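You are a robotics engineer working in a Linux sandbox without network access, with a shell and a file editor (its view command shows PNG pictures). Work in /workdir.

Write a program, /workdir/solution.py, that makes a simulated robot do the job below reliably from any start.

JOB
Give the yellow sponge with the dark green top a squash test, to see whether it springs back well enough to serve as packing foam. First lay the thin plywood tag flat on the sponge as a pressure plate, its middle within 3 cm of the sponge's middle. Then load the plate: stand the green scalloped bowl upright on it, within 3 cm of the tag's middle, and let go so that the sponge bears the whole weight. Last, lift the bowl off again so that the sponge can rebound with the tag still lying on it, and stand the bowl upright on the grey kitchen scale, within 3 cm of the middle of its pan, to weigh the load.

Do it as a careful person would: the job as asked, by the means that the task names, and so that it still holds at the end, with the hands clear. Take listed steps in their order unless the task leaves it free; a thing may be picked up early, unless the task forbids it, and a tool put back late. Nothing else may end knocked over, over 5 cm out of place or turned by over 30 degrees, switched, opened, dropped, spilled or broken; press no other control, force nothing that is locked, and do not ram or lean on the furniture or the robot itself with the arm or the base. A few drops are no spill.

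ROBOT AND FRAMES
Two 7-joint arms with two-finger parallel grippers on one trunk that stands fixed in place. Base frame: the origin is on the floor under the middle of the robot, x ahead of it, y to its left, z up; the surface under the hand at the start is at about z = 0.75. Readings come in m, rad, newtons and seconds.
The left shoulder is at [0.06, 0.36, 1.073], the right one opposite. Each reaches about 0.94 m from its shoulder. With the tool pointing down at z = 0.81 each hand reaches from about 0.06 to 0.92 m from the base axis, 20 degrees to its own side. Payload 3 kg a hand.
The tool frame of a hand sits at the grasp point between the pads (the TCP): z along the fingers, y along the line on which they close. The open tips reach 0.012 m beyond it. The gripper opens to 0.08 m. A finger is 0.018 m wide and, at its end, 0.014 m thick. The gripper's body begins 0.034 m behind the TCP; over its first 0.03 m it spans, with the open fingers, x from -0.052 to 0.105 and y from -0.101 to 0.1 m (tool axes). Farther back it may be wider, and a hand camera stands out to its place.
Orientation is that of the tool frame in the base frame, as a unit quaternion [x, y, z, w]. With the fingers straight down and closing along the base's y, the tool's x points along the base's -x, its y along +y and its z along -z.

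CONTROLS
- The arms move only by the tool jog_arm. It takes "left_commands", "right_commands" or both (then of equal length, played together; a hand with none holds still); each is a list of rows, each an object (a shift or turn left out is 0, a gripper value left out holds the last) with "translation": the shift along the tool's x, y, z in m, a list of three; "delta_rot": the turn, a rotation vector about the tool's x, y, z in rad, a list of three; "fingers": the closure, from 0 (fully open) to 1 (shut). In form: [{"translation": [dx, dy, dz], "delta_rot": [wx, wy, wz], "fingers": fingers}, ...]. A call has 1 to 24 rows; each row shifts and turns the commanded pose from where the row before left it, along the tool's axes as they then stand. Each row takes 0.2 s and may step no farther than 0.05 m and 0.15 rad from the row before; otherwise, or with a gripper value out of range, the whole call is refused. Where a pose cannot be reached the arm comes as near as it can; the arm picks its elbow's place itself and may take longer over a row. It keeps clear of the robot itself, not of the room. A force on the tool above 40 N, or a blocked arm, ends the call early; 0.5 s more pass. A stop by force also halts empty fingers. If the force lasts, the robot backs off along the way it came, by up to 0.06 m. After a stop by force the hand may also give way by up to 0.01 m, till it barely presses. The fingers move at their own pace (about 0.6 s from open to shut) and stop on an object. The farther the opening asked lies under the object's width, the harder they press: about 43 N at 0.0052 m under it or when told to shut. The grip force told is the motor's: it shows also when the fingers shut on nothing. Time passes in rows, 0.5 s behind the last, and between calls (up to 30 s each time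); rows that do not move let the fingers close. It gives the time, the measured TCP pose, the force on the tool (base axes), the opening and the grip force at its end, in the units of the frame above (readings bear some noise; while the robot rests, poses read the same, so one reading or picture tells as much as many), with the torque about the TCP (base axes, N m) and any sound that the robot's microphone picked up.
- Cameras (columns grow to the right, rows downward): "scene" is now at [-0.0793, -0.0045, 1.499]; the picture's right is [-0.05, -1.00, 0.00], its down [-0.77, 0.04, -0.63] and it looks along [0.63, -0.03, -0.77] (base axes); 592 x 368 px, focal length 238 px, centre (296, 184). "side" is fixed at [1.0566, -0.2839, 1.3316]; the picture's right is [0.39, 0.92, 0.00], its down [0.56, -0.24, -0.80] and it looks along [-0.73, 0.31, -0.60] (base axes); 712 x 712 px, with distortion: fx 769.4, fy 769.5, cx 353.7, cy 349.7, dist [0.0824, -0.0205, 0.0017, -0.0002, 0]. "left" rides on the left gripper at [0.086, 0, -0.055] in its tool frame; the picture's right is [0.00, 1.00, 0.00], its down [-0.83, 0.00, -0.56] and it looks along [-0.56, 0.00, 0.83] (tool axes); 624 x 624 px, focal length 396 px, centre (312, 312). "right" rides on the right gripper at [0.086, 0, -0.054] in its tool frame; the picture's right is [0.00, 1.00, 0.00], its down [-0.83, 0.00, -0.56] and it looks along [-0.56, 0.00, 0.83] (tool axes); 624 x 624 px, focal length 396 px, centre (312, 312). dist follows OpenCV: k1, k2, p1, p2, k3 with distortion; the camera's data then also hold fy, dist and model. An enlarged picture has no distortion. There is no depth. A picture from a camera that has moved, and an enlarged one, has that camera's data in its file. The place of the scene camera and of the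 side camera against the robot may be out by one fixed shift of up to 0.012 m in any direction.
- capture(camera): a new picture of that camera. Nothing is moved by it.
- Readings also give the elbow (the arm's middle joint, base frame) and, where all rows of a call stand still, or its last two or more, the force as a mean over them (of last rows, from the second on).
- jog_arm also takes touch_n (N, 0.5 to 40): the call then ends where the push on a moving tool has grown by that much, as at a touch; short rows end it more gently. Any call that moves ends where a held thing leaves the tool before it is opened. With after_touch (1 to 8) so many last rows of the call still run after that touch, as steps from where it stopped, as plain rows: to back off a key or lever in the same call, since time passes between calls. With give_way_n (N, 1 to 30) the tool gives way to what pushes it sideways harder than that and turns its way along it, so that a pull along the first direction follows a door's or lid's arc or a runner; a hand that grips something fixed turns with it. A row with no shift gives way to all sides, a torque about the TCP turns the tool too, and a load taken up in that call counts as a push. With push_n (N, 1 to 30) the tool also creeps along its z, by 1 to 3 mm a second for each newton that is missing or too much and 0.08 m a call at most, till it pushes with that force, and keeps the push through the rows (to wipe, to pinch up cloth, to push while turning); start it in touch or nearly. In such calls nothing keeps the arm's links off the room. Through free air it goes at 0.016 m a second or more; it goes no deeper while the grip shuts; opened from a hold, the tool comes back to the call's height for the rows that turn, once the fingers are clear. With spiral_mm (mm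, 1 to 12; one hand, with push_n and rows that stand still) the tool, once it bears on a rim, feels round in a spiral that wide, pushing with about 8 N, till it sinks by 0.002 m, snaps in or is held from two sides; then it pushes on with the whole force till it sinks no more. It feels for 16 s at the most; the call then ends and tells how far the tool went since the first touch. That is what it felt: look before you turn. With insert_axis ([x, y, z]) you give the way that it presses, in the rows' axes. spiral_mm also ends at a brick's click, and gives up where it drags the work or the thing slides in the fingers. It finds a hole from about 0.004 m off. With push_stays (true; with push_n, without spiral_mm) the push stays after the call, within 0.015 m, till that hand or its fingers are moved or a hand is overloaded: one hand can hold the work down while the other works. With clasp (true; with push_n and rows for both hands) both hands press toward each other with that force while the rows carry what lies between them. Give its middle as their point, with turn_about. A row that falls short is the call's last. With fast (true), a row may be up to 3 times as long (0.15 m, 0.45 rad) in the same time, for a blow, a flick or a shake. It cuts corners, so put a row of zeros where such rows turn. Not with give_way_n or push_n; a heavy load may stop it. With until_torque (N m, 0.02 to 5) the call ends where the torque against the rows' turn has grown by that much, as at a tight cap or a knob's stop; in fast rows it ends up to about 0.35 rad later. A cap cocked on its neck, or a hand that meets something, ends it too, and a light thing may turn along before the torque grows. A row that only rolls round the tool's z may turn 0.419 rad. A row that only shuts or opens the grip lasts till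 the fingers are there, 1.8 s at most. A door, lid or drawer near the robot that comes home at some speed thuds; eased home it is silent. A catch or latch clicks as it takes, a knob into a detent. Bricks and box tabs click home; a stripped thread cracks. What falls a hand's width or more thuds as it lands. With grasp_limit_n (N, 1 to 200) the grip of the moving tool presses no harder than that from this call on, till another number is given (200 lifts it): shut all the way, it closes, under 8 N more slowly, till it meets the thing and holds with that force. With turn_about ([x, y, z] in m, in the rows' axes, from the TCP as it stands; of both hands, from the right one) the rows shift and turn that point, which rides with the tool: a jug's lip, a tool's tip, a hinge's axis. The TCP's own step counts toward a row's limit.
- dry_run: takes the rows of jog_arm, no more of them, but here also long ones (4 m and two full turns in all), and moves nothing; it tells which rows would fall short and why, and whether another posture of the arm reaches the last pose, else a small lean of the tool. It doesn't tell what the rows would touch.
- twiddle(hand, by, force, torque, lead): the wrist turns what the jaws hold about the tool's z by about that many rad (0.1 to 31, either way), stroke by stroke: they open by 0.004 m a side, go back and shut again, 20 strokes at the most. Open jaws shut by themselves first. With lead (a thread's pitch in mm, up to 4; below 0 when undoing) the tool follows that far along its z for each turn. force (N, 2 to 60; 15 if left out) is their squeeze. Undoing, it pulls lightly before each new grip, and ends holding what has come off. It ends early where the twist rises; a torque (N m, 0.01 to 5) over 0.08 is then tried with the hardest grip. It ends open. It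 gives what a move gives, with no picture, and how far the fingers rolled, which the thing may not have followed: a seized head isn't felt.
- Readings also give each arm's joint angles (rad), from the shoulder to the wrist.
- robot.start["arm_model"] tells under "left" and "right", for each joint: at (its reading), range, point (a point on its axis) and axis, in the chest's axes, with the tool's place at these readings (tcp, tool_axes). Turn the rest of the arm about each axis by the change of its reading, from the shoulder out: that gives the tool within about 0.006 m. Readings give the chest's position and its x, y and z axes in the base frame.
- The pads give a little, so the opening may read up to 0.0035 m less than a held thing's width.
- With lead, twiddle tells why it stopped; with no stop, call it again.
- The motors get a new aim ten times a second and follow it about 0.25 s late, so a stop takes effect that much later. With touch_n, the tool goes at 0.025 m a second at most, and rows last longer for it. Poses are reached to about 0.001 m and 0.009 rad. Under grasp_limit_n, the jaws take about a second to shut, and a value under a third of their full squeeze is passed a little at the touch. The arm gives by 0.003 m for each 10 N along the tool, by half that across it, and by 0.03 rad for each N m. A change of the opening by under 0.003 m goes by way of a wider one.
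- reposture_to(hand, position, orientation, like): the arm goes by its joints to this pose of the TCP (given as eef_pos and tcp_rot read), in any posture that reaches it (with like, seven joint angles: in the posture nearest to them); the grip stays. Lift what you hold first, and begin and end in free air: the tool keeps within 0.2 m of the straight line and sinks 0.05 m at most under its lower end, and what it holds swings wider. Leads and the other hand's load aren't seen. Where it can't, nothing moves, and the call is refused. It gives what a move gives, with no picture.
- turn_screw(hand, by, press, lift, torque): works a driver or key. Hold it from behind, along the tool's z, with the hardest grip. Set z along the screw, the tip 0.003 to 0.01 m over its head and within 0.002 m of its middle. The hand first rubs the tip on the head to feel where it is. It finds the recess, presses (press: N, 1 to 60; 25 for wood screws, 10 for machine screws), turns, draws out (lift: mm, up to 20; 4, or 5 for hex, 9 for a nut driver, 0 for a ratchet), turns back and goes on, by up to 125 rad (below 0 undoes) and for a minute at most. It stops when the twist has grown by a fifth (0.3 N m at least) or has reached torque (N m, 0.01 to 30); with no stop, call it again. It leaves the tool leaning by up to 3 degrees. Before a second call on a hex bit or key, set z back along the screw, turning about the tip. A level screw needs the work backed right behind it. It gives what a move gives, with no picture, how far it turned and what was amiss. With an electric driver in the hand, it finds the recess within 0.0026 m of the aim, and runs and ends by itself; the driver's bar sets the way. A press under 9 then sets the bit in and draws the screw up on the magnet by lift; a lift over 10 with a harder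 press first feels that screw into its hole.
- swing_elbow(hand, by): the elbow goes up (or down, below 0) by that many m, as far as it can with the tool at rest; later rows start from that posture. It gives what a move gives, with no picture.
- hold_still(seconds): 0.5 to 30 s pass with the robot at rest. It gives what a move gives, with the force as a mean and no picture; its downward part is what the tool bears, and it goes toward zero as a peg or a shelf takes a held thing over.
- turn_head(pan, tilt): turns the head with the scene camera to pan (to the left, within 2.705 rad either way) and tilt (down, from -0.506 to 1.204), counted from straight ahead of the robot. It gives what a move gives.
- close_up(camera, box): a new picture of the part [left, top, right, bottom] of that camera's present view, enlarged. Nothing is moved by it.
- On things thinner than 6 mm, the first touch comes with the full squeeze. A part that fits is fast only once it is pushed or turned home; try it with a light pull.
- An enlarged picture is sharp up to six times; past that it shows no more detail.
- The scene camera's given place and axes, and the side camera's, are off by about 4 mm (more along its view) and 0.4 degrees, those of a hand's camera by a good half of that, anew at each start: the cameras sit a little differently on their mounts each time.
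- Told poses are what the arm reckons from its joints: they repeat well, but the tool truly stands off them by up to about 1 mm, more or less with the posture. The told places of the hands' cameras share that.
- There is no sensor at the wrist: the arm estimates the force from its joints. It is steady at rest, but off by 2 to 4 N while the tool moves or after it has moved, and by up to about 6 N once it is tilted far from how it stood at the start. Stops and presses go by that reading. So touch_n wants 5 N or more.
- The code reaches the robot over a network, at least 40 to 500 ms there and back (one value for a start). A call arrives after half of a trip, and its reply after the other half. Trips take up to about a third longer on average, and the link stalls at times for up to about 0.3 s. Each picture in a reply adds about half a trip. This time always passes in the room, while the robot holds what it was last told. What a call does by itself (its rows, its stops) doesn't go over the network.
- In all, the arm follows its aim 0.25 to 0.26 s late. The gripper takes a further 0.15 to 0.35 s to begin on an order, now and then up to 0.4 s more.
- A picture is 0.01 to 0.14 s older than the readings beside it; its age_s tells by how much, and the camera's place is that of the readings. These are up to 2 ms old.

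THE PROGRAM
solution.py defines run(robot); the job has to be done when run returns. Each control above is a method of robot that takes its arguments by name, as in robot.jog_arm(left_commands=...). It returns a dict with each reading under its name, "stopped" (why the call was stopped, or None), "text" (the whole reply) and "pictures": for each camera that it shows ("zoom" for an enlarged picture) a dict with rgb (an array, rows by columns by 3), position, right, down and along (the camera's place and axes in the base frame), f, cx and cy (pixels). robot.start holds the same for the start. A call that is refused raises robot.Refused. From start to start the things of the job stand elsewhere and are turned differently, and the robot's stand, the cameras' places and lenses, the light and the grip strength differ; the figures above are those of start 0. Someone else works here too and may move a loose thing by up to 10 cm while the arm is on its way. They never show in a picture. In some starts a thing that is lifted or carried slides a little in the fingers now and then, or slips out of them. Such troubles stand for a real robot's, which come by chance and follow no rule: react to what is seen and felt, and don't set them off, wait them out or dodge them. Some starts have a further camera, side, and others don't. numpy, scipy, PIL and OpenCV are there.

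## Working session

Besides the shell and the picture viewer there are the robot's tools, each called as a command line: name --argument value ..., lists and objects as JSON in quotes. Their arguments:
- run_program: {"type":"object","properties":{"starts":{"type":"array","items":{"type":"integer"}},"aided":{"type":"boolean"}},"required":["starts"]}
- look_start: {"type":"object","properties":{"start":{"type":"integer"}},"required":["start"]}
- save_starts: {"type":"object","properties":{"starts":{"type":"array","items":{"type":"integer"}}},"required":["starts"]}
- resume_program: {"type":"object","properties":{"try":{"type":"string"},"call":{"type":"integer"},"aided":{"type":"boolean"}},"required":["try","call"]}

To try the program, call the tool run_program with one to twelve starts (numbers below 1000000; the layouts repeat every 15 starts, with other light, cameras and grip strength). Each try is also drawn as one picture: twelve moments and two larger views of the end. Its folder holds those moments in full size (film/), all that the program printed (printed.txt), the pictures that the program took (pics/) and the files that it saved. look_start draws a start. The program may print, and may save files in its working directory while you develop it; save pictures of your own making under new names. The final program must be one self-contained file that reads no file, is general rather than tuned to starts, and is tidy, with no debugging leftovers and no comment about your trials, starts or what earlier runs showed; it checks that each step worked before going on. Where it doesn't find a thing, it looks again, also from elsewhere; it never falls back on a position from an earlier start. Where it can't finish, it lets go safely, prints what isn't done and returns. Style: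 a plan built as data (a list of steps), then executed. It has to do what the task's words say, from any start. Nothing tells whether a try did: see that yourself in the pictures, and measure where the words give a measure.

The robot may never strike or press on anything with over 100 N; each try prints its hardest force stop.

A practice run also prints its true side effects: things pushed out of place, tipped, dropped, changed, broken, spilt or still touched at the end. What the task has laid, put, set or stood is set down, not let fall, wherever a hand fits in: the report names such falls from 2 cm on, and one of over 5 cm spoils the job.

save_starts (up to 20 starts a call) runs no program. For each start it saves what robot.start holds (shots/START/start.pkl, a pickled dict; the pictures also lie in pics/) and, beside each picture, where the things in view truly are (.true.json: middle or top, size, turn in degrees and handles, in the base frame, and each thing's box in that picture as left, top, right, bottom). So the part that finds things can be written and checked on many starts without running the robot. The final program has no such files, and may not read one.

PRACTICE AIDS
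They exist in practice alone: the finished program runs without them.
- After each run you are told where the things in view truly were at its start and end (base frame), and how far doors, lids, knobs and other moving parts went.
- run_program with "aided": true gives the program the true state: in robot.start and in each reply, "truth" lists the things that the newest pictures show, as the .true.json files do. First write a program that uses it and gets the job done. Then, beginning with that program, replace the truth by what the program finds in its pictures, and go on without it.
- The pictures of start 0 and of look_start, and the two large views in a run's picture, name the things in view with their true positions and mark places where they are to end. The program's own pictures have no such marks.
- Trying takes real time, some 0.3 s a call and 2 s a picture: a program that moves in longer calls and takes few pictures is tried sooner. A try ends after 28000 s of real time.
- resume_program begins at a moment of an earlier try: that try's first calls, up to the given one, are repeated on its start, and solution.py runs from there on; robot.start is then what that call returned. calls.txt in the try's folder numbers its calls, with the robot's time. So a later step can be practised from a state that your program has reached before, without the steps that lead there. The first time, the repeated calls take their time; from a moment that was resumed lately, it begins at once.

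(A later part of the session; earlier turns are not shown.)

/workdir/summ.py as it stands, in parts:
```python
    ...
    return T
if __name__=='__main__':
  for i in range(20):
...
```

View /workdir/v/tag.png

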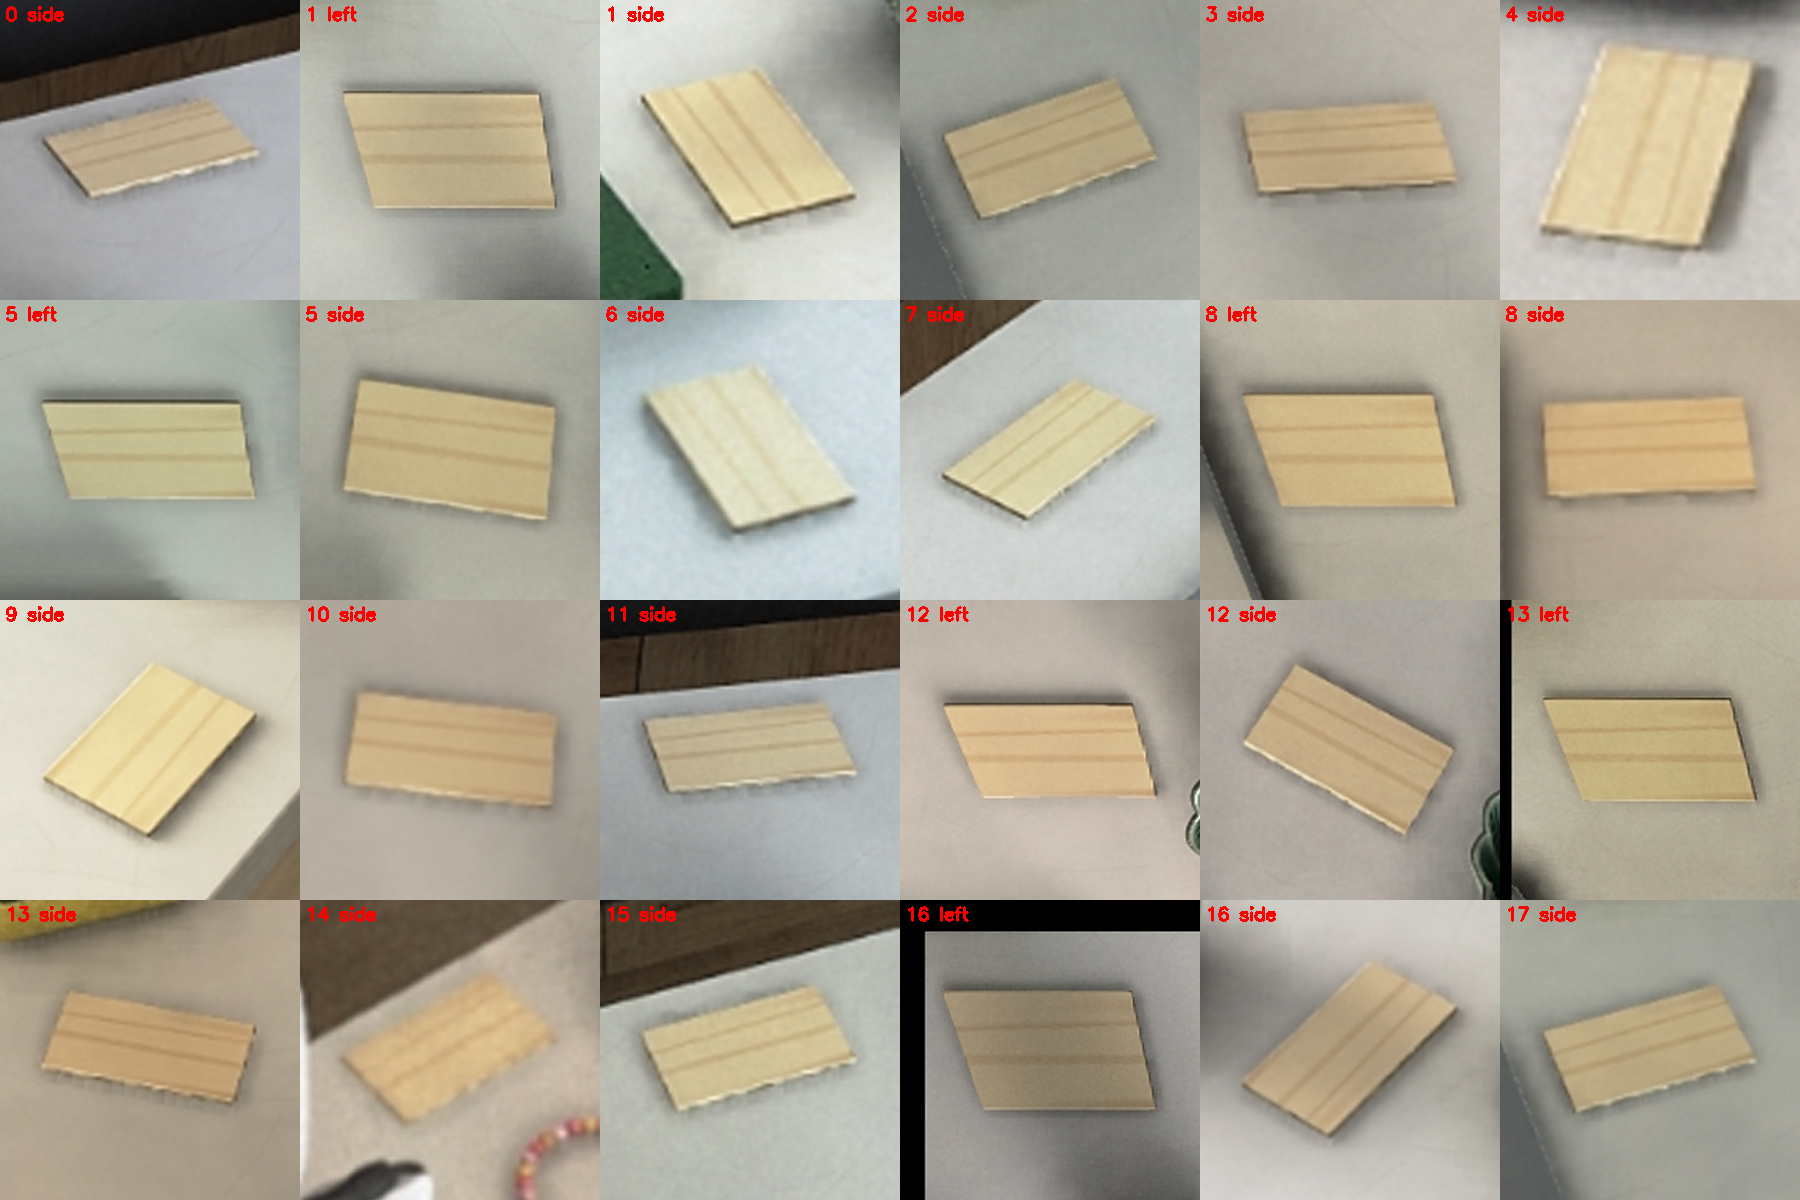

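View /workdir/v/bowl.png

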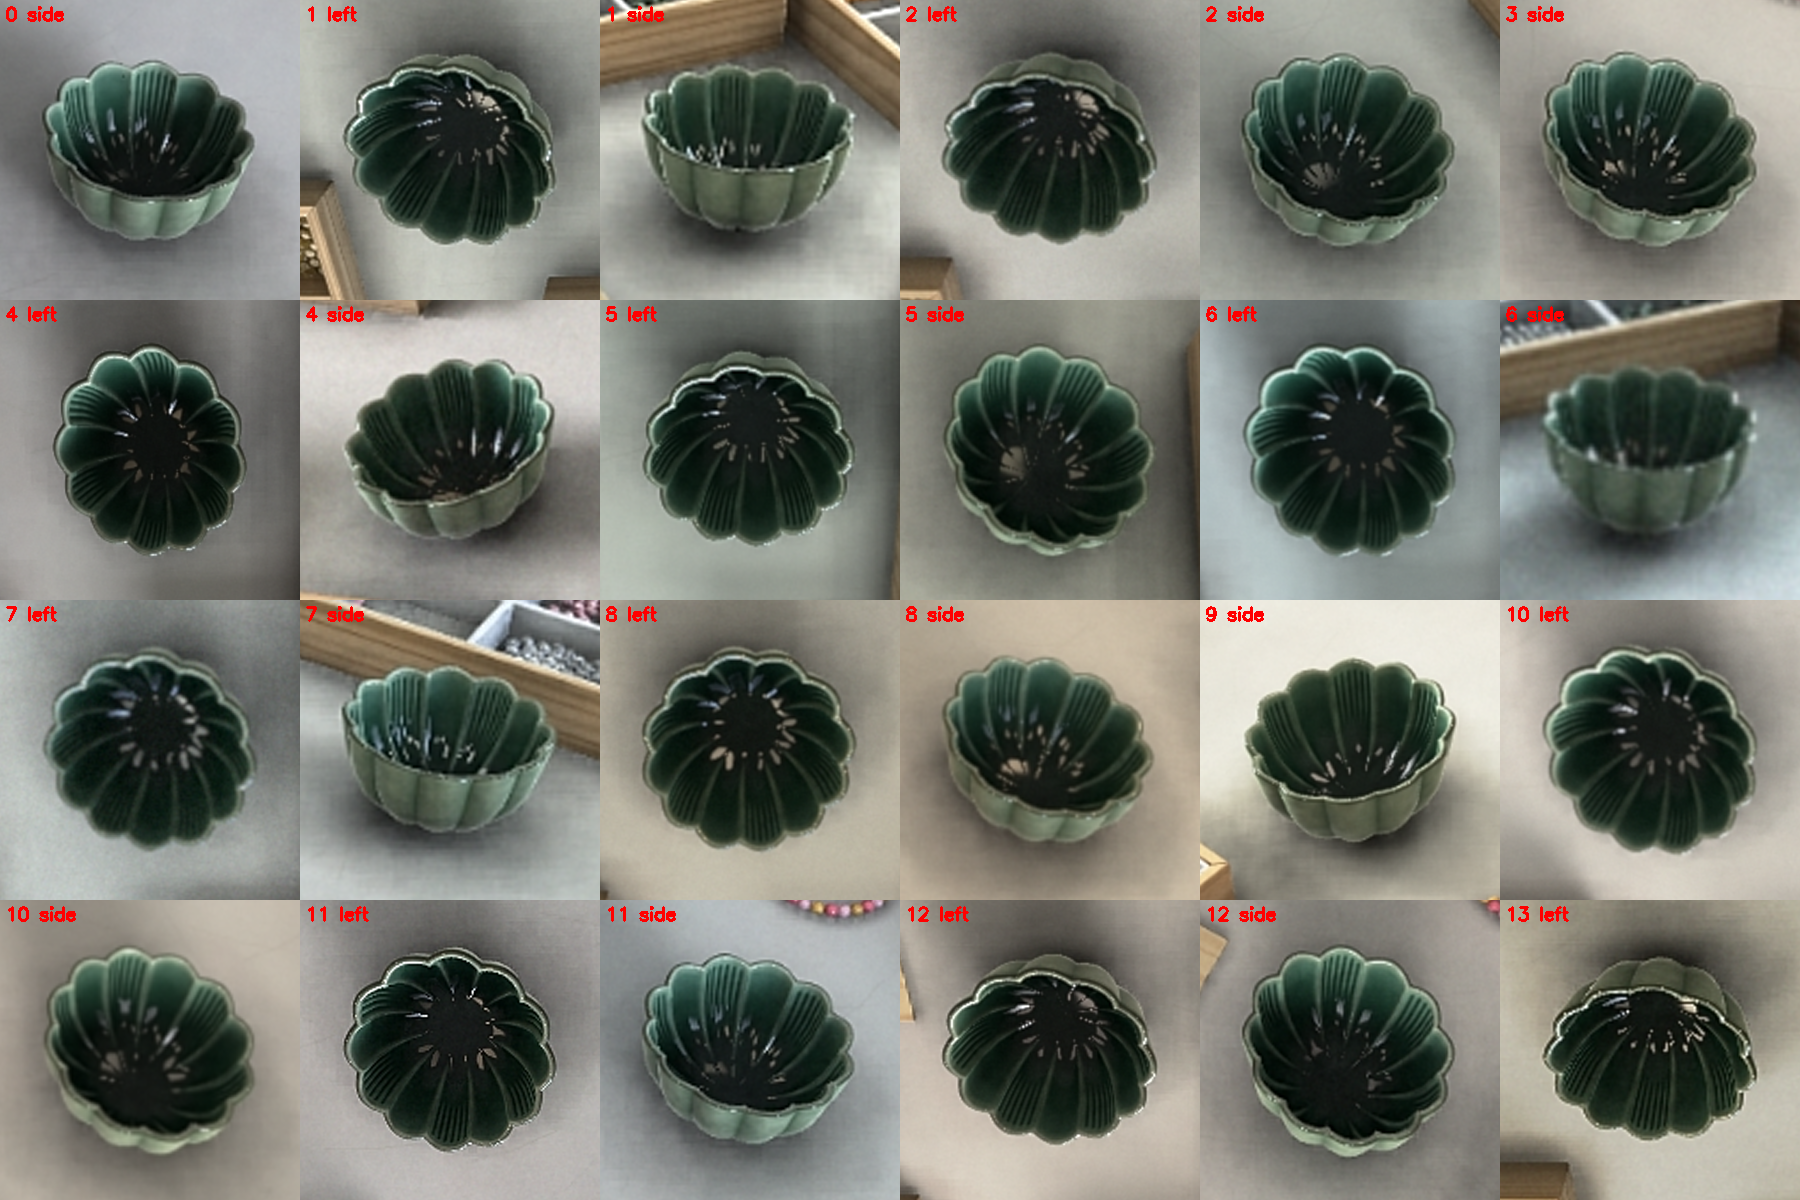

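```bash
cd /workdir; cat > devlib.py <<'E'
import numpy as np, pickle, os
from scipy.spatial.transform import Rotation as Ro
R0=np.diag([-1.,1,-1])
def down(yaw,roll=0,pitch=0):
    return Ro.from_euler('z',yaw).as_matrix()@R0@Ro.from_euler('x',roll).as_matrix()@Ro.from_euler('y',pitch).as_matrix()
class D:
    def __init__(s,robot):
        s.r=robot; s.last=robot.start; s.n=0; s.T={}
        s.note(robot.start)
    def note(s,rep,tag=''):
        if 'left_eef_pos' in rep: s.last=rep
        for t in rep.get('truth',[]) or []: s.T[t['name']]=t
        s.n+=1
        return rep
    def save(s,name,rep):
        pickle.dump(rep,open(name+'.pkl','wb'))
    def pose(s,h='left'):
        return np.array(s.last[h+'_eef_pos']),Ro.from_quat(s.last[h+'_tcp_rot']).as_matrix()
    def show(s,lab,h='left'):
        l=s.last
        p,R=s.pose(h)
        print(lab,'t',l['time_s'],p,'z',R[:,2].round(3),'y',R[:,1].round(3),'F',l[h+'_wrist_force'],'T',l[h+'_ft_torque'],'gap',l[h+'_finger_gap'],l[h+'_gripper_force'],'stop',l['stopped'],list(l.get('pictures',{})))
    def move(s,p,R=None,h='left',f=None,step=.04,rs=.14,**kw):
        p0,Ra=s.pose(h); R=Ra if R is None else R; p=np.array(p,float)
        rv=Ro.from_matrix(Ra.T@R).as_rotvec()
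        n=int(max(1,np.ceil(np.linalg.norm(p-p0)/step),np.ceil(np.linalg.norm(rv)/rs)))
        rows=[]
        for i in range(n):
            Ri=Ra@Ro.from_rotvec(rv*i/n).as_matrix()
            row={'translation':(Ri.T@(p-p0)/n).tolist(),'delta_rot':(rv/n).tolist()}
            if f is not None: row['fingers']=f
            rows.append(row)
        for i in range(0,n,24):
            rep=s.note(s.r.jog_arm(**{h+'_commands':rows[i:i+24]},**kw))
            if rep['stopped']: break
        return rep
    def grip(s,f,h='left',**kw):
        return s.note(s.r.jog_arm(**{h+'_commands':[{'fingers':f}]},**kw))
    def cap(s,c,name=None):
        rep=s.note(s.r.capture(camera=c))
        if name: s.save(name,rep)
        return rep
    def tr(s,*names):
        for n in names:
            for k,t in s.T.items():
                if k.endswith(n): print('   ',{a:b for a,b in t.items() if a!='box'})
E
cat > solution.py <<'E'
import sys; sys.path.insert(0,'/workdir')
import os, numpy as np
try:
    from devlib import *
except Exception as e:
    print('noimport',e, os.getcwd())
def run(robot):
    print(os.getcwd())
    d=D(robot)
    rep=robot.close_up(camera='scene',box=[220,120,380,250]); print(rep.keys(),rep['text'],{k:(v if k!='rgb' else v.shape) for k,v in rep['pictures']['zoom'].items()})
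    rep=d.move([0.45,-0.45,1.15],down(0),h='right'); print(rep.keys(),rep['text']); d.show('park','right')
    tag=np.array(d.T['plywood gift tag']['centre']); sp=np.array(d.T['sponge']['centre'])
    R=down(-np.pi/2)
    print(robot.dry_run(left_commands=[{'translation':[0,0,0.1],'delta_rot':[0,0,-2.5]}]))
    d.move([tag[0],tag[1],0.9],R); d.show('above'); d.cap('left','above')
    d.move([tag[0],tag[1],0.775],R); d.show('low'); d.cap('left','low')
    rep=d.move([tag[0],tag[1],0.755],R,step=0.002,touch_n=6); d.show('touch'); print(rep['text'])
    rep=d.note(robot.hold_still(seconds=0.5)); d.show('still')
    p,_=d.pose()
    rep=d.grip(1.0,grasp_limit_n=15); d.show('grip'); print(rep['text'])
    d.cap('left','gripped')
    d.move([p[0],p[1],0.85],R,step=0.02); d.show('lift'); d.cap('left','lift'); d.cap('side'); d.tr('tag')
    d.move([sp[0],sp[1],0.85],R); d.show('over'); d.cap('left','over'); d.cap('side'); d.tr('tag','sponge')
    d.move([sp[0],sp[1],p[2]+0.033],R,step=0.01); d.show('down'); d.cap('left','down'); d.cap('side'); d.tr('tag','sponge')
    d.grip(0.2); d.show('open')
    d.move([sp[0],sp[1],0.9],R,step=0.02); d.show('up'); d.cap('left','up'); d.cap('side'); d.tr('tag','sponge')
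    d.cap('scene')
E
```

```text
(no output)
```

run_program --starts '[0]' --aided true

```text
start 0: the program ran to its end; ended at 25 s after 25 calls; force stops 0; side effects: none; picture: runs/002_start0/film.png
truly, at the start (base frame, m): plywood gift tag middle [0.337, 0.135, 0.751], turned 90.0 degrees; sponge middle [0.413, -0.09, 0.766]; green scalloped bowl middle [0.571, 0.037, 0.775], turned 13.0 degrees; kitchen scale pan top [0.618, -0.15, 0.768], turned -90.0 degrees; glue remover spray trigger middle [0.344, -0.33, 0.93], turned to -0.0 degrees (shut 0.0, open 20.0); glue remover spray middle [0.37, -0.315, 0.862], turned 30.0 degrees; toggles drawer middle [0.389, -0.449, 0.884], slid to 0.0 (shut 0.0, open 0.11); pink bead strand middle [0.573, 0.332, 0.759]; beaded wire bangle middle [0.43, 0.24, 0.753], turned 90.0 degrees; kitchen scale tare button middle [0.514, -0.205, 0.769], slid to -0.0 (shut 0.0, open 0.002); measuring jug middle [0.65, -0.39, 0.822], turned -70.0 degrees; ash gem box middle [0.661, 0.41, 0.769], turned 91.0 degrees; kitchen scale middle [0.6, -0.15, 0.759], turned -90.0 degrees; gold heart bead middle [0.755, 0.012, 0.756], turned -100.0 degrees; heart print bead middle [0.812, 0.074, 0.756], turned 60.0 degrees; heart print bead middle [0.807, 0.064, 0.756], turned 120.0 degrees
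truly, at the end (base frame, m): plywood gift tag middle [0.414, -0.089, 0.784], turned 90.0 degrees; sponge middle [0.413, -0.09, 0.766]; green scalloped bowl middle [0.571, 0.037, 0.775], turned 13.0 degrees; kitchen scale pan top [0.618, -0.15, 0.768], turned -90.0 degrees; kitchen scale tare button middle [0.514, -0.205, 0.769], slid to -0.0 (shut 0.0, open 0.002); glue remover spray middle [0.37, -0.315, 0.862], turned 30.0 degrees; kitchen scale middle [0.6, -0.15, 0.759], turned -90.0 degrees; glue remover spray trigger middle [0.344, -0.33, 0.93], turned to -0.0 degrees (shut 0.0, open 20.0); toggles drawer middle [0.389, -0.449, 0.884], slid to 0.0 (shut 0.0, open 0.11); steel hoops drawer middle [0.389, -0.556, 0.884], slid to 0.0 (shut 0.0, open 0.11); star charms drawer middle [0.389, -0.664, 0.884], slid to 0.0 (shut 0.0, open 0.11); findings chest middle [0.385, -0.61, 0.837], turned 90.0 degrees; beaded wire bangle middle [0.43, 0.24, 0.753], turned 90.0 degrees; peach bead strand middle [0.756, -0.102, 0.759]; peach bead strand middle [0.758, -0.091, 0.757]; green bead strand middle [0.746, -0.182, 0.758]
truly, parts that move: glue remover spray trigger turns from 0 (shut) to 20 (open) degrees: -0 at the start, -0 to -0 on the way, -0 at the end; toggles drawer slides from 0 (shut) to 110 (open) mm: 0 at the start, 0 to 0 on the way, 0 at the end; kitchen scale tare button slides from 0 (shut) to 2 (open) mm: -0 at the start, -0 to -0 on the way, -0 at the end; jewellery box lid turns from 0 (shut) to 100 (open) degrees: -0 at the start, -0 to -0 on the way, -0 at the end; repairs drawer slides from 0 (shut) to 110 (open) mm: 0 at the start, 0 to 0 on the way, 0 at the end; steel hoops drawer slides from 0 (shut) to 110 (open) mm: 0 at the start, 0 to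 0 on the way, 0 at the end; star charms drawer slides from 0 (shut) to 110 (open) mm: 0 at the start, 0 to 0 on the way, 0 at the end
]
left_elbow: [0.205, 0.265, 1.3489]
right_eef_pos: [0.4499, -0.4502, 1.1502]
right_tcp_rot: [0.0, 1.0, 0.0, 0.0]
right_wrist_force: [0.0, 1.1, 0.3]
right_mean force: [0.02, 0.98, 0.38]
right_ft_torque: [-0.21, 0.05, -0.07]
right_finger_gap: 0.0799
right_gripper_force: 0.1
right_joint angles: [-0.061, -0.506, -0.14, 2.367, -0.072, 1.278, -0.164]
right_elbow: [-0.0221, -0.3668, 1.389]
left joints allow a turn about the tool's z of: [3.665, -3.84]
chest position: [-0.0, -0.0001, 1.0729]
chest axes: [[1.0, 0.0, 0.0], [0.0, 1.0, 0.0], [0.0, 0.0, 1.0]]
head pan, tilt: [-0.052, 0.883]
lift t 16.4 [0.3365 0.1364 0.85  ] z [ 0.001 -0.004 -1.   ] y [1.    0.003 0.001] F [0.3, 0.4, -1.3] T [-0.04, 0.1, -0.16] gap 0.0472 12.7 stop None []
    {'name': 'plywood gift tag', 'centre': [0.337, 0.137, 0.84], 'size': [0.085, 0.048, 0.003], 'yaw': 90.0, 'tilt': 0, 'foot_top_z': [0.838, 0.842]}
over t 18.8 [ 0.4122 -0.0908  0.8506] z [ 0.003  0.    -1.   ] y [1.    0.    0.003] F [0.5, -0.4, -1.3] T [-0.06, 0.06, -0.1] gap 0.0472 12.1 stop None []
    {'name': 'plywood gift tag', 'centre': [0.413, -0.09, 0.84], 'size': [0.085, 0.048, 0.003], 'yaw': 90.0, 'tilt': 0, 'foot_top_z': [0.838, 0.842]}
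    {'name': 'sponge', 'centre': [0.413, -0.09, 0.766], 'corners': [[0.364, -0.113, 0.753], [0.416, -0.144, 0.767], [0.462, -0.067, 0.779], [0.41, -0.036, 0.753]], 'top_z': 0.782}
down t 21.1 [ 0.4136 -0.0902  0.7945] z [ 0.001 -0.001 -1.   ] y [1.    0.    0.001] F [-0.4, 0.4, 0.2] T [-0.15, 0.03, 0.01] gap 0.0472 12.8 stop None []
    {'name': 'plywood gift tag', 'centre': [0.414, -0.09, 0.784], 'size': [0.085, 0.048, 0.003], 'yaw': 90.0, 'tilt': 0, 'foot_top_z': [0.782, 0.786]}
    {'name': 'sponge', 'centre': [0.413, -0.09, 0.766], 'corners': [[0.364, -0.113, 0.753], [0.416, -0.144, 0.767], [0.462, -0.067, 0.779], [0.41, -0.036, 0.753]], 'top_z': 0.782}
open t 22.6 [ 0.4137 -0.09    0.7947] z [ 0.001 -0.001 -1.   ] y [1.    0.    0.001] F [-0.1, 0.2, 0.1] T [-0.13, 0.04, -0.03] gap 0.0644 0.1 stop None []
up t 24.4 [ 0.4134 -0.0899  0.9004] z [ 0.001 -0.001 -1.   ] y [1.    0.    0.001] F [-0.2, 0.4, 0.2] T [-0.04, -0.2, -0.08] gap 0.0644 0.0 stop None []
    {'name': 'plywood gift tag', 'centre': [0.414, -0.089, 0.784], 'size': [0.085, 0.048, 0.003], 'yaw': 90.0, 'tilt': 0, 'foot_top_z': [0.782, 0.785]}
    {'name': 'sponge', 'centre': [0.413, -0.09, 0.766], 'corners': [[0.364, -0.113, 0.753], [0.416, -0.144, 0.767], [0.462, -0.067, 0.753], [0.41, -0.036, 0.767]], 'top_z': 0.782}
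```

```bash
cd /workdir; ls -R runs/002_start0; cat runs/002_start0/printed.txt | cut -c1-600; cat runs/002_start0/calls.txt
```

```text
runs/002_start0:
above.pkl
calls.txt
down.pkl
film
film.png
gripped.pkl
lift.pkl
low.pkl
over.pkl
pics
printed.txt
solution.py
up.pkl

runs/002_start0/film:
00_0s.png
01_5s.png
02_5s.png
03_11s.png
04_11s.png
05_16s.png
06_16s.png
07_21s.png
08_21s.png
09_25s.png
10_25s.png
11_25s.png

runs/002_start0/pics:
000_left.json
000_left.png
000_right.json
000_right.png
000_scene.json
000_scene.png
000_side.json
000_side.png
001_zoom.json
001_zoom.png
006_left.json
006_left.png
008_left.json
008_left.png
013_left.json
013_left.png
016_left.json
016_left.png
017_side.json
017_side.png
019_left.json
019_left.png
020_side.json
020_side.png
022_left.json
022_left.png
023_side.json
023_side.png
027_left.json
027_left.png
028_side.json
028_side.png
029_scene.json
029_scene.png
/workdir/runs/002_start0
dict_keys(['stopped', 'text', '2.83 times; it has an f, cx and cy of its own', 'truth', 'pictures']) 2.83 times; it has an f, cx and cy of its own {'position': array([-0.0793, -0.0044,  1.499 ]), 'right': array([-0.0525, -0.9986,  0.    ]), 'down': array([-0.7722,  0.0406, -0.6341]), 'along': array([ 0.6332, -0.0333, -0.7733]), 'f': 672.6, 'cx': 284.7, 'cy': 181.2, 'age_s': 0.04, 'rgb': (368, 592, 3)}
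dict_keys(['stopped', 'text', 'time_s', 'left_eef_pos', 'left_tcp_rot', 'left_wrist_force', 'left_ft_torque', 'left_finger_gap', 'left_gripper_force', 'left_joint angles', 'left_elbow', 'right_eef_pos', 'right_tcp_rot', 'right_wrist_force', 'right_ft_torque', 'right_finger_gap', 'right_gripper_force', 'right_joint angles', 'right_elbow', "right joints allow a turn about the tool's z of", 'chest position', 'chest axes', 'head pan, tilt', 'truth', 'pictures']) time_s: 2.1
left_eef_pos: [0.5895, 0.1862, 0.9821]
left_tcp_rot: [0.0, 1.0, 0.0, 0.0]
left_wrist_force: [-0.9, 0.9, -1.3]
left_ft_torque: [-0.11, -0.09, -0.06]
left_finger_gap: 0.0799
left_gripper_force: 0.0
left_joint angles: [0.206, 0.133, 0.113, 2.143, -0.021, 0.866, 0.332]
left_elbow: [0.1791, 0.3259, 1.3748]
right_eef_pos: [0.4497, -0.4501, 1.1504]
right_tcp_rot: [-0.001, 1.0, 0.001, 0.001]
right_wrist_force: [0.8, 1.1, -1.3]
right_ft_torque: [-0.13, 0.17, -0.02]
right_finger_gap: 0.0799
right_gripper_force: 0.0
right_joint angles: [-0.059, -0.508, -0.141, 2.367, -0.07, 1.278, -0.166]
right_elbow: [-0.0229, -0.3671, 1.3889]
right joints allow a turn about the tool's z of: [2.443, -4.363]
chest position: [0.0001, 0.0, 1.0729]
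chest axes: [[1.0, -0.0001, -0.0001], [0.0001, 1.0, -0.0001], [0.0001, 0.0001, 1.0]]
head pan, tilt: [-0.052, 0.883]
park t 2.1 [ 0.4497 -0.4501  1.1504] z [ 0.002  0.002 -1.   ] y [-0.002  1.     0.002] F [0.8, 1.1, -1.3] T [-0.13, 0.17, -0.02] gap 0.0799 0.0 stop None []
{'stopped': None, 'text': 'every row is in reach', 'every row is in reach': '', 'truth': [{'name': 'plywood gift tag', 'centre': [0.337, 0.135, 0.751], 'size': [0.085, 0.048, 0.003], 'yaw': 90.0, 'tilt': 0, 'foot_top_z': [0.75, 0.753]}, {'name': 'sponge', 'centre': [0.413, -0.09, 0.766], 'corners': [[0.364, -0.113, 0.753], [0.416, -0.144, 0.767], [0.462, -0.067, 0.779], [0.41, -0.036, 0.753]], 'top_z': 0.782}, {'name': 'green scalloped bowl', 'centre': [0.571, 0.037, 0.775], 'size': [0.096, 0.096, 0.05], 'yaw': 13.0, 'tilt': 0, 'foot_top_z': [0.75, 0.8]}, {'name': 'kitchen scale pan', 'top': [
above t 5.5 [0.337  0.135  0.9006] z [-0.001  0.001 -1.   ] y [ 1.    -0.001 -0.001] F [0.7, 1.6, 0.0] T [-0.18, 0.16, -0.09] gap 0.0799 0.1 stop None []
low t 7.2 [0.3366 0.1353 0.7745] z [ 0.     0.003 -1.   ] y [ 1.    -0.001 -0.   ] F [-0.2, 1.9, 0.0] T [-0.25, 0.01, 0.03] gap 0.0799 0.0 stop None []
touch t 9.9 [0.3372 0.1354 0.7625] z [-0.003  0.    -1.   ] y [ 1.    -0.001 -0.003] F [0.6, -0.3, 0.2] T [0.07, 0.04, 0.04] gap 0.0799 0.0 stop stopped in row 9 (left hand): the force on the tool changed by as much as was asked; the commanded pose now lies on the row's line, as far along as the tool got []
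time_s: 9.9
left_eef_pos: [0.3372, 0.1354, 0.7625]
left_tcp_rot: [0.708, 0.707, -0.001, -0.001]
left_wrist_force: [0.6, -0.3, 0.2]
left_ft_torque: [0.07, 0.04, 0.04]
left_finger_gap: 0.0799
left_gripper_force: 0.0
left_joint angles: [0.555, 0.305, 0.047, 2.794, -0.311, 0.045, -0.66]
left_elbow: [0.2051, 0.265, 1.3501]
right_eef_pos: [0.4499, -0.4501, 1.1502]
right_tcp_rot: [0.0, 1.0, 0.0, 0.0]
right_wrist_force: [-0.1, 1.0, 0.5]
right_ft_torque: [-0.19, 0.13, -0.04]
right_finger_gap: 0.0799
right_gripper_force: 0.0
right_joint angles: [-0.061, -0.506, -0.14, 2.367, -0.072, 1.278, -0.164]
right_elbow: [-0.0221, -0.3668, 1.389]
left joints allow a turn about the tool's z of: [3.665, -3.84]
chest position: [-0.0, -0.0001, 1.0729]
chest axes: [[1.0, 0.0, 0.0], [0.0, 1.0, 0.0], [0.0, 0.0, 1.0]]
head pan, tilt: [-0.052, 0.883]
stopped in row 9 (left hand): the force on the tool changed by as much as was asked; the commanded pose now lies on the row's line, as far along as the tool got
still t 11.1 [0.3374 0.1353 0.7624] z [ 0.  0. -1.] y [1. 0. 0.] F [0.3, 1.0, 0.2] T [-0.08, -0.01, -0.01] gap 0.0799 0.0 stop None []
grip t 14.6 [0.3374 0.1348 0.7621] z [-0.003  0.    -1.   ] y [ 1.     0.    -0.003] F [-1.2, 0.9, -1.5] T [-0.06, -0.14, -0.04] gap 0.0472 12.0 stop None []
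time_s: 14.6
left_eef_pos: [0.3374, 0.1348, 0.7621]
left_tcp_rot: [0.707, 0.707, -0.001, -0.001]
left_wrist_force: [-1.2, 0.9, -1.5]
left_mean force: [-0.13, 0.83, -0.7]
left_ft_torque: [-0.06, -0.14, -0.04]
left_finger_gap: 0.0472
left_gripper_force: 12.0
left_joint angles: [0.557, 0.305, 0.047, 2.794, -0.311, 0.045, -0.658]
left_elbow: [0.205, 0.265, 1.3489]
right_eef_pos: [0.4499, -0.4502, 1.1502]
right_tcp_rot: [0.0, 1.0, 0.0, 0.0]
right_wrist_force: [0.0, 1.1, 0.3]
right_mean force: [0.02, 0.98, 0.38]
right_ft_torque: [-0.21, 0.05, -0.07]
right_finger_gap: 0.0799
right_gripper_force: 0.1
right_joint angles: [-0.061, -0.506, -0.14, 2.367, -0.072, 1.278, -0.164]
right_elbow: [-0.0221, -0.3668, 1.389]
left joints allow a turn about the tool's z of: [3.665, -3.84]
chest position: [-0.0, -0.0001, 1.0729]
chest axes: [[1.0, 0.0, 0.0], [0.0, 1.0, 0.0], [0.0, 0.0, 1.0]]
head pan, tilt: [-0.052, 0.883]
lift t 16.4 [0.3365 0.1364 0.85  ] z [ 0.001 -0.004 -1.   ] y [1.    0.003 0.001] F [0.3, 0.4, -1.3] T [-0.04, 0.1, -0.16] gap 0.0472 12.7 stop None []
    {'name': 'plywood gift tag', 'centre': [0.337, 0.137, 0.84], 'size': [0.085, 0.048, 0.003], 'yaw': 90.0, 'tilt': 0, 'foot_top_z': [0.838, 0.842]}
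over t 18.8 [ 0.4122 -0.0908  0.8506] z [ 0.003  0.    -1.   ] y [1.    0.    0.003] F [0.5, -0.4, -1.3] T [-0.06, 0.06, -0.1] gap 0.0472 12.1 stop None []
    {'name': 'plywood gift tag', 'centre': [0.413, -0.09, 0.84], 'size': [0.085, 0.048, 0.003], 'yaw': 90.0, 'tilt': 0, 'foot_top_z': [0.838, 0.842]}
    {'name': 'sponge', 'centre': [0.413, -0.09, 0.766], 'corners': [[0.364, -0.113, 0.753], [0.416, -0.144, 0.767], [0.462, -0.067, 0.779], [0.41, -0.036, 0.753]], 'top_z': 0.782}
down t 21.1 [ 0.4136 -0.0902  0.7945] z [ 0.001 -0.001 -1.   ] y [1.    0.    0.001] F [-0.4, 0.4, 0.2] T [-0.15, 0.03, 0.01] gap 0.0472 12.8 stop None []
    {'name': 'plywood gift tag', 'centre': [0.414, -0.09, 0.784], 'size': [0.085, 0.048, 0.003], 'yaw': 90.0, 'tilt': 0, 'foot_top_z': [0.782, 0.786]}
    {'name': 'sponge', 'centre': [0.413, -0.09, 0.766], 'corners': [[0.364, -0.113, 0.753], [0.416, -0.144, 0.767], [0.462, -0.067, 0.779], [0.41, -0.036, 0.753]], 'top_z': 0.782}
open t 22.6 [ 0.4137 -0.09    0.7947] z [ 0.001 -0.001 -1.   ] y [1.    0.    0.001] F [-0.1, 0.2, 0.1] T [-0.13, 0.04, -0.03] gap 0.0644 0.1 stop None []
up t 24.4 [ 0.4134 -0.0899  0.9004] z [ 0.001 -0.001 -1.   ] y [1.    0.    0.001] F [-0.2, 0.4, 0.2] T [-0.04, -0.2, -0.08] gap 0.0644 0.0 stop None []
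    {'name': 'plywood gift tag', 'centre': [0.414, -0.089, 0.784], 'size': [0.085, 0.048, 0.003], 'yaw': 90.0, 'tilt': 0, 'foot_top_z': [0.782, 0.785]}
    {'name': 'sponge', 'centre': [0.413, -0.09, 0.766], 'corners': [[0.364, -0.113, 0.753], [0.416, -0.144, 0.767], [0.462, -0.067, 0.753], [0.41, -0.036, 0.767]], 'top_z': 0.782}
1 0.1 s close_up
2 2.1 s jog_arm
3 2.2 s dry_run
4 5.5 s jog_arm
5 5.6 s capture
6 7.2 s jog_arm
7 7.3 s capture
8 9.9 s jog_arm
9 11.1 s hold_still
10 14.6 s jog_arm
11 14.7 s capture
12 16.4 s jog_arm
13 16.6 s capture
14 16.8 s capture
15 18.8 s jog_arm
16 18.9 s capture
17 19.1 s capture
18 21.1 s jog_arm
19 21.2 s capture
20 21.4 s capture
21 22.6 s jog_arm
22 24.4 s jog_arm
23 24.6 s capture
24 24.8 s capture
25 25.1 s capture
```

View /workdir/runs/002_start0/film.png

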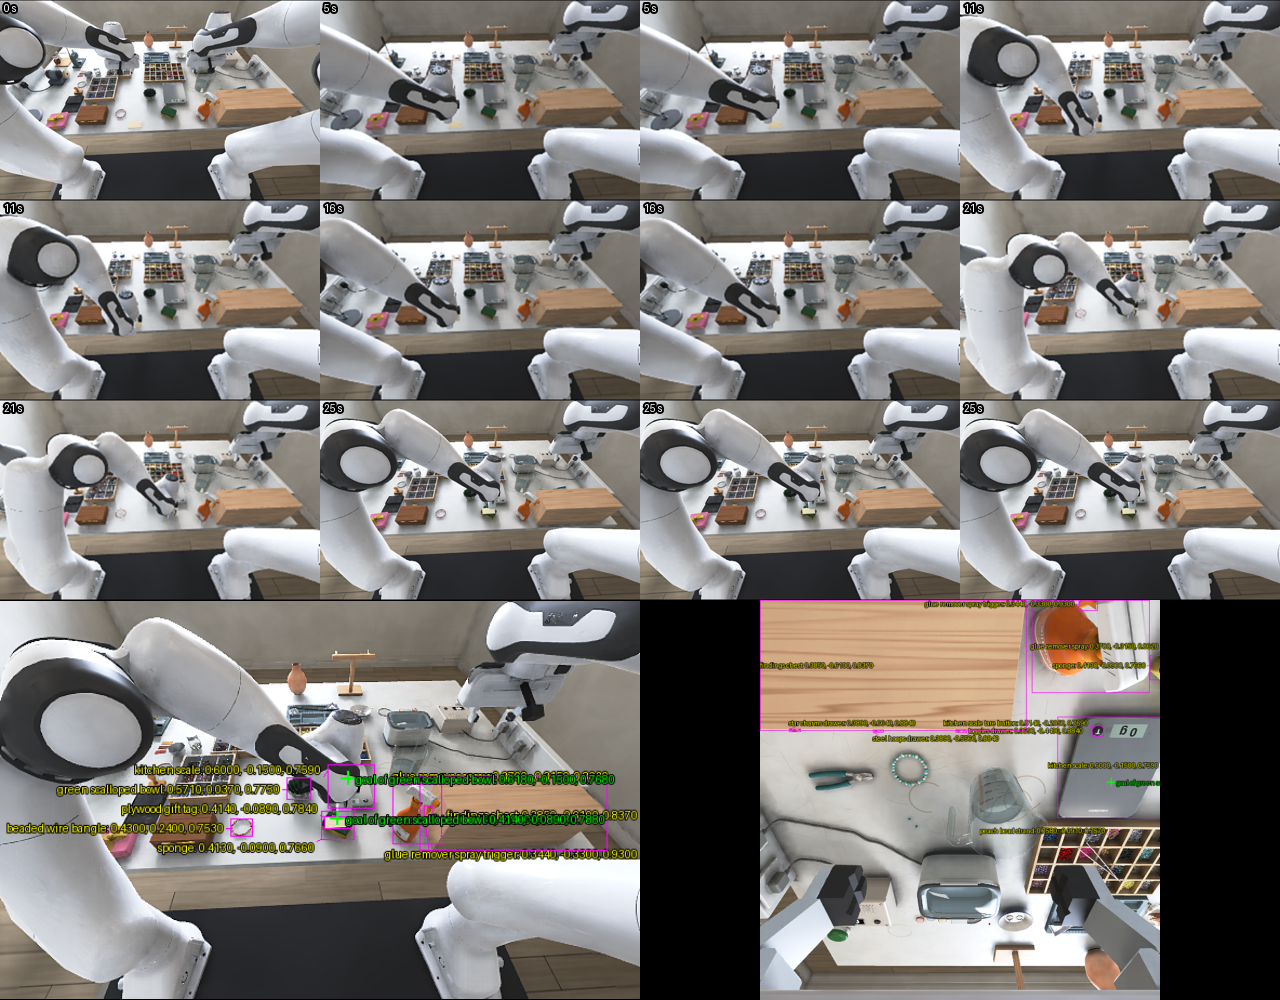

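```bash
cd /workdir; cat > mont.py <<'E'
import sys,cv2,numpy as np,os
def mont(files,out,cols=3,w=600):
    ims=[]
    for f in files:
        im=cv2.imread(f); s=w/max(im.shape[:2]); im=cv2.resize(im,None,fx=s,fy=s,interpolation=cv2.INTER_AREA)
        o=np.zeros((w,w,3),np.uint8); o[:im.shape[0],:im.shape[1]]=im[:w,:w]
        cv2.putText(o,os.path.basename(f)[:-4],(5,20),0,.6,(0,0,255),2); ims.append(o)
    while len(ims)%cols: ims.append(np.zeros((w,w,3),np.uint8))
    cv2.imwrite(out,np.vstack([np.hstack(ims[j:j+cols]) for j in range(0,len(ims),cols)]))
if __name__=='__main__':
    mont(sys.argv[4:],sys.argv[1],int(sys.argv[2]),int(sys.argv[3]))
E
P=runs/002_start0/pics; python3 mont.py v/m.png 3 600 $P/001_zoom.png $P/006_left.png $P/013_left.png $P/016_left.png $P/017_side.png $P/019_left.png $P/023_side.png $P/027_left.png $P/028_side.png
```

```text
(no output)
```

View /workdir/v/m.png

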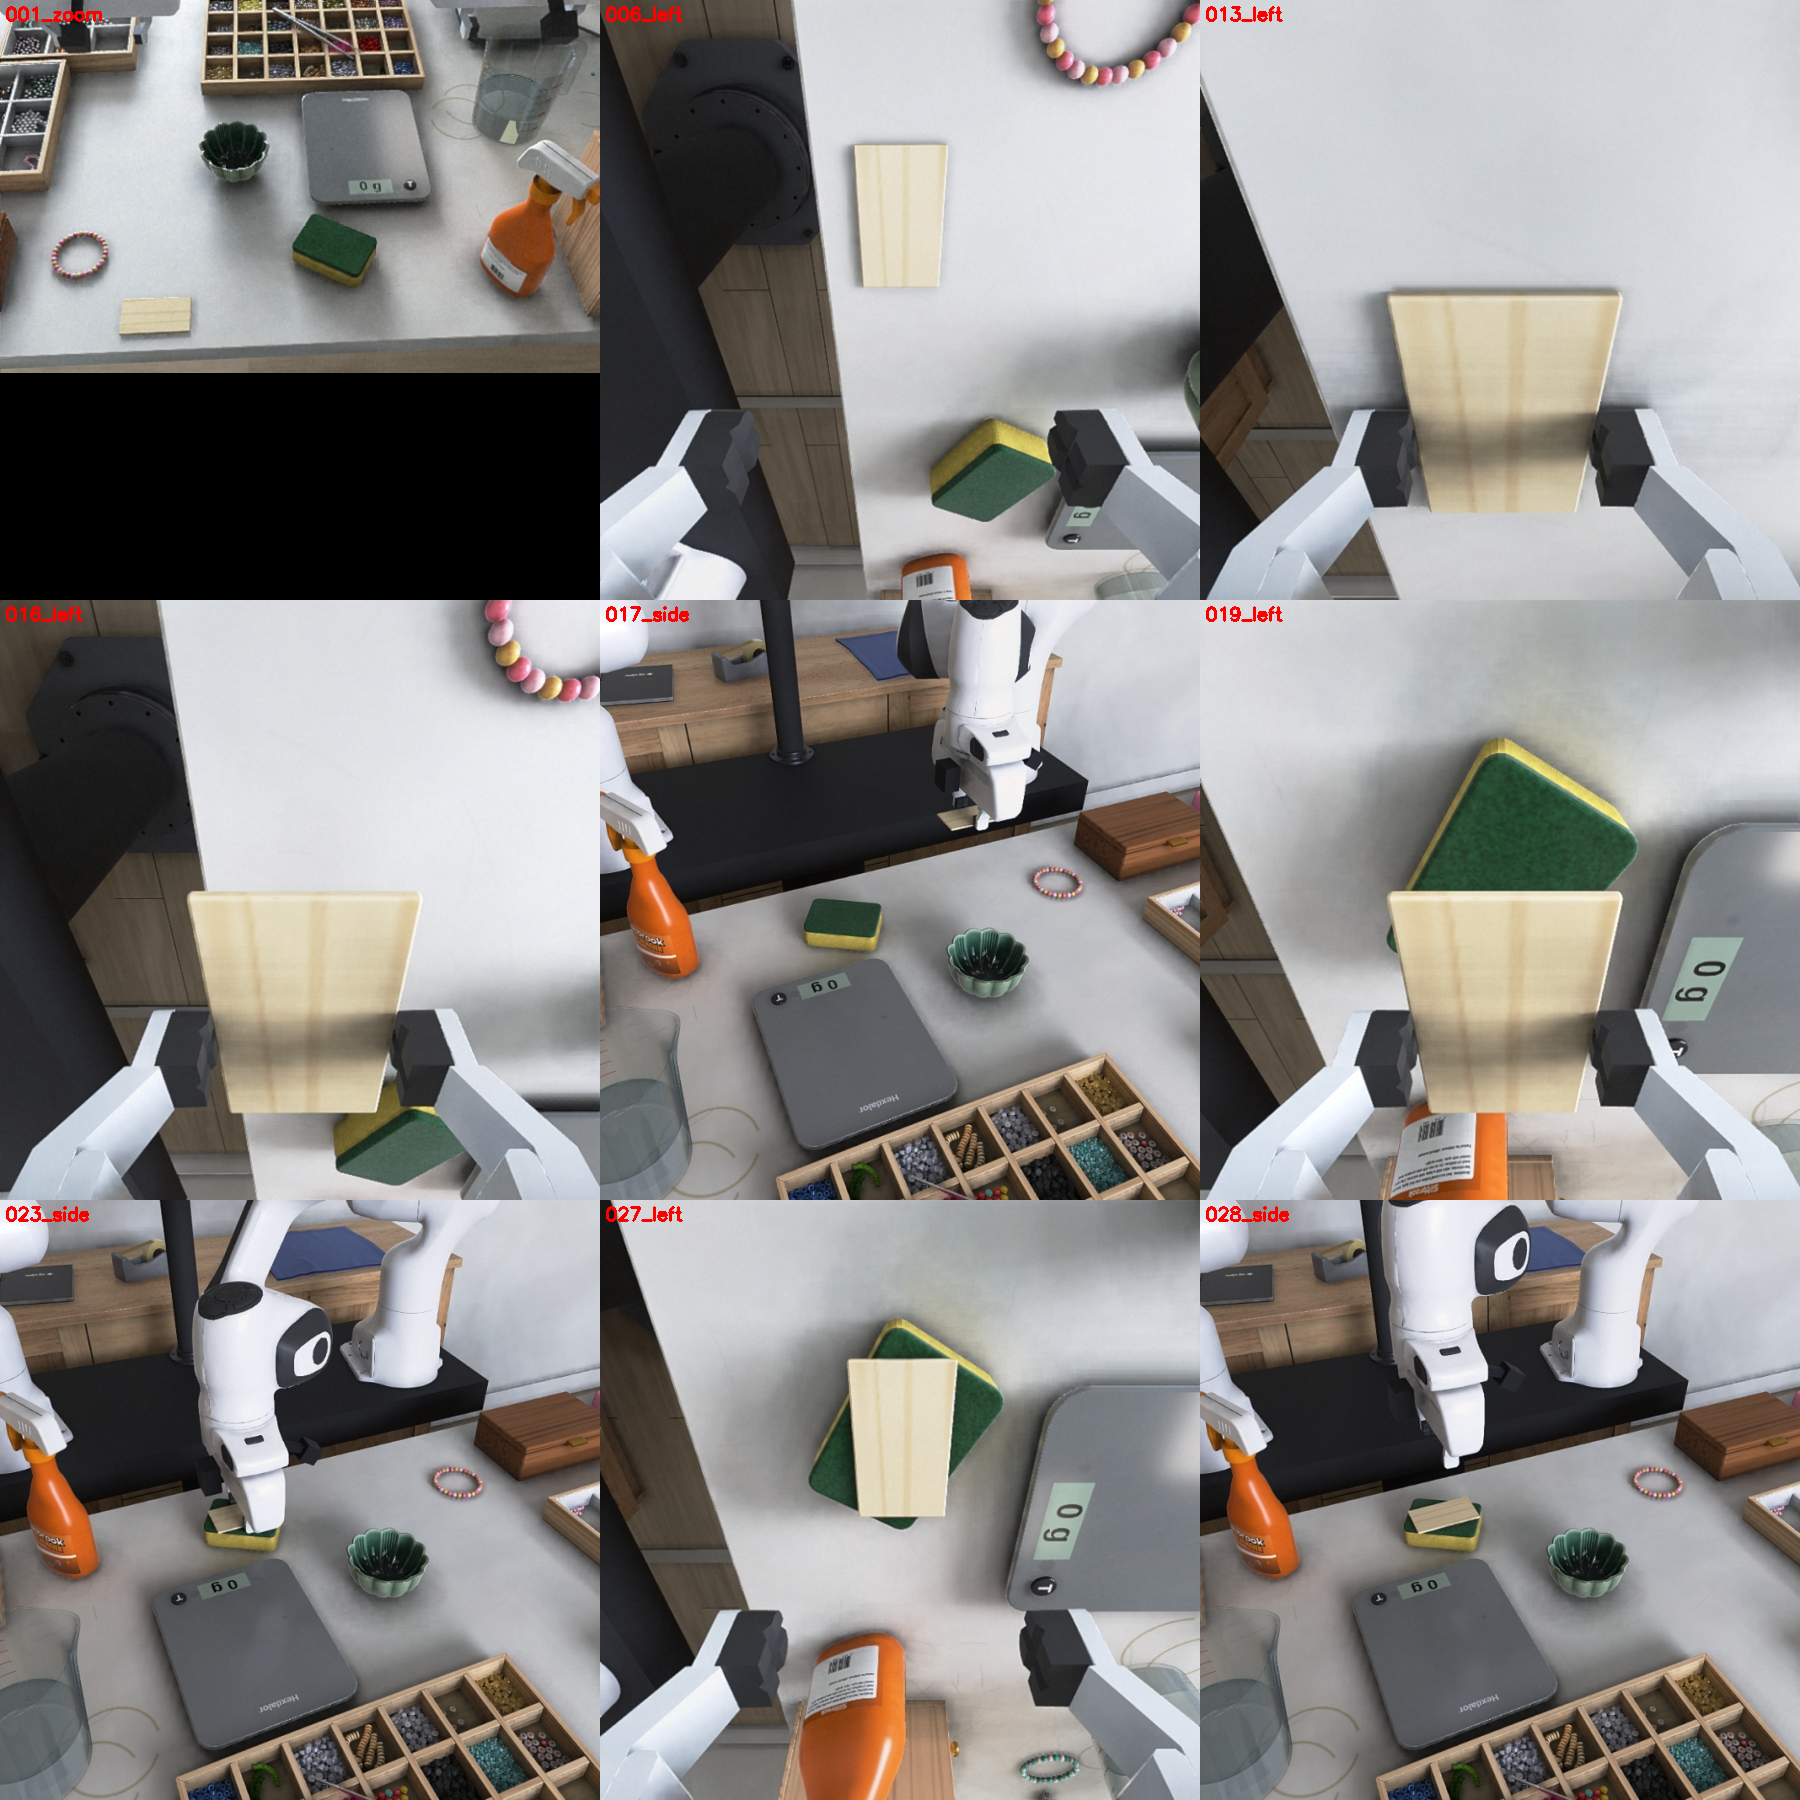

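```bash
cd /workdir; cat > solution.py <<'E'
import sys; sys.path.insert(0,'/workdir')
import os, numpy as np
from devlib import *
def run(robot):
    d=D(robot)
    d.cap('scene')
    b=np.array(d.T['green scalloped bowl']['centre'])
    # profile view
    R=down(-np.pi/2,0,-0.6)
    d.move([0.45,0.15,0.92],down(-np.pi/2),f=0)
    d.move([b[0],b[1]+0.13,0.87],R,f=0); d.show('prof'); d.cap('left','prof')
    d.move([b[0],b[1]+0.13,0.92],down(0),f=0)
    for roll,depth in [(0,0.008),(0.2,0.008),(0.35,0.008),(0.25,0.003)]:
        d.cap('side'); b=np.array(d.T['green scalloped bowl']['centre'])
        R=down(0,-roll)
        u=np.array([0,1.,0])
        print('=== roll',roll,'depth',depth,'toolz',R[:,2])
        rim=np.array([b[0],b[1],0.80])+u*0.044
        g=rim+R[:,2]*depth
        d.move(g-R[:,2]*0.06,R,f=0.6); d.cap('left',f'pre{roll}')
        d.move(g,R,step=0.015); d.show('in')
        d.grip(1.0,grasp_limit_n=30); d.show('grip'); d.cap('side'); d.tr('bowl')
        d.move(g+[0,0,0.06],R,step=0.015); d.note(robot.hold_still(seconds=0.6)); d.show('lift'); print(d.last['left_mean force']); d.cap('left',f'held{roll}'); d.cap('side'); d.tr('bowl')
        d.note(robot.close_up(camera='side',box=[380,280,560,460]))
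        d.move(g,R,step=0.01); d.show('down'); 
        d.grip(0.6); d.move(g-R[:,2]*0.06,R,step=0.02); d.cap('side'); d.tr('bowl')
E
```

```text
(no output)
```

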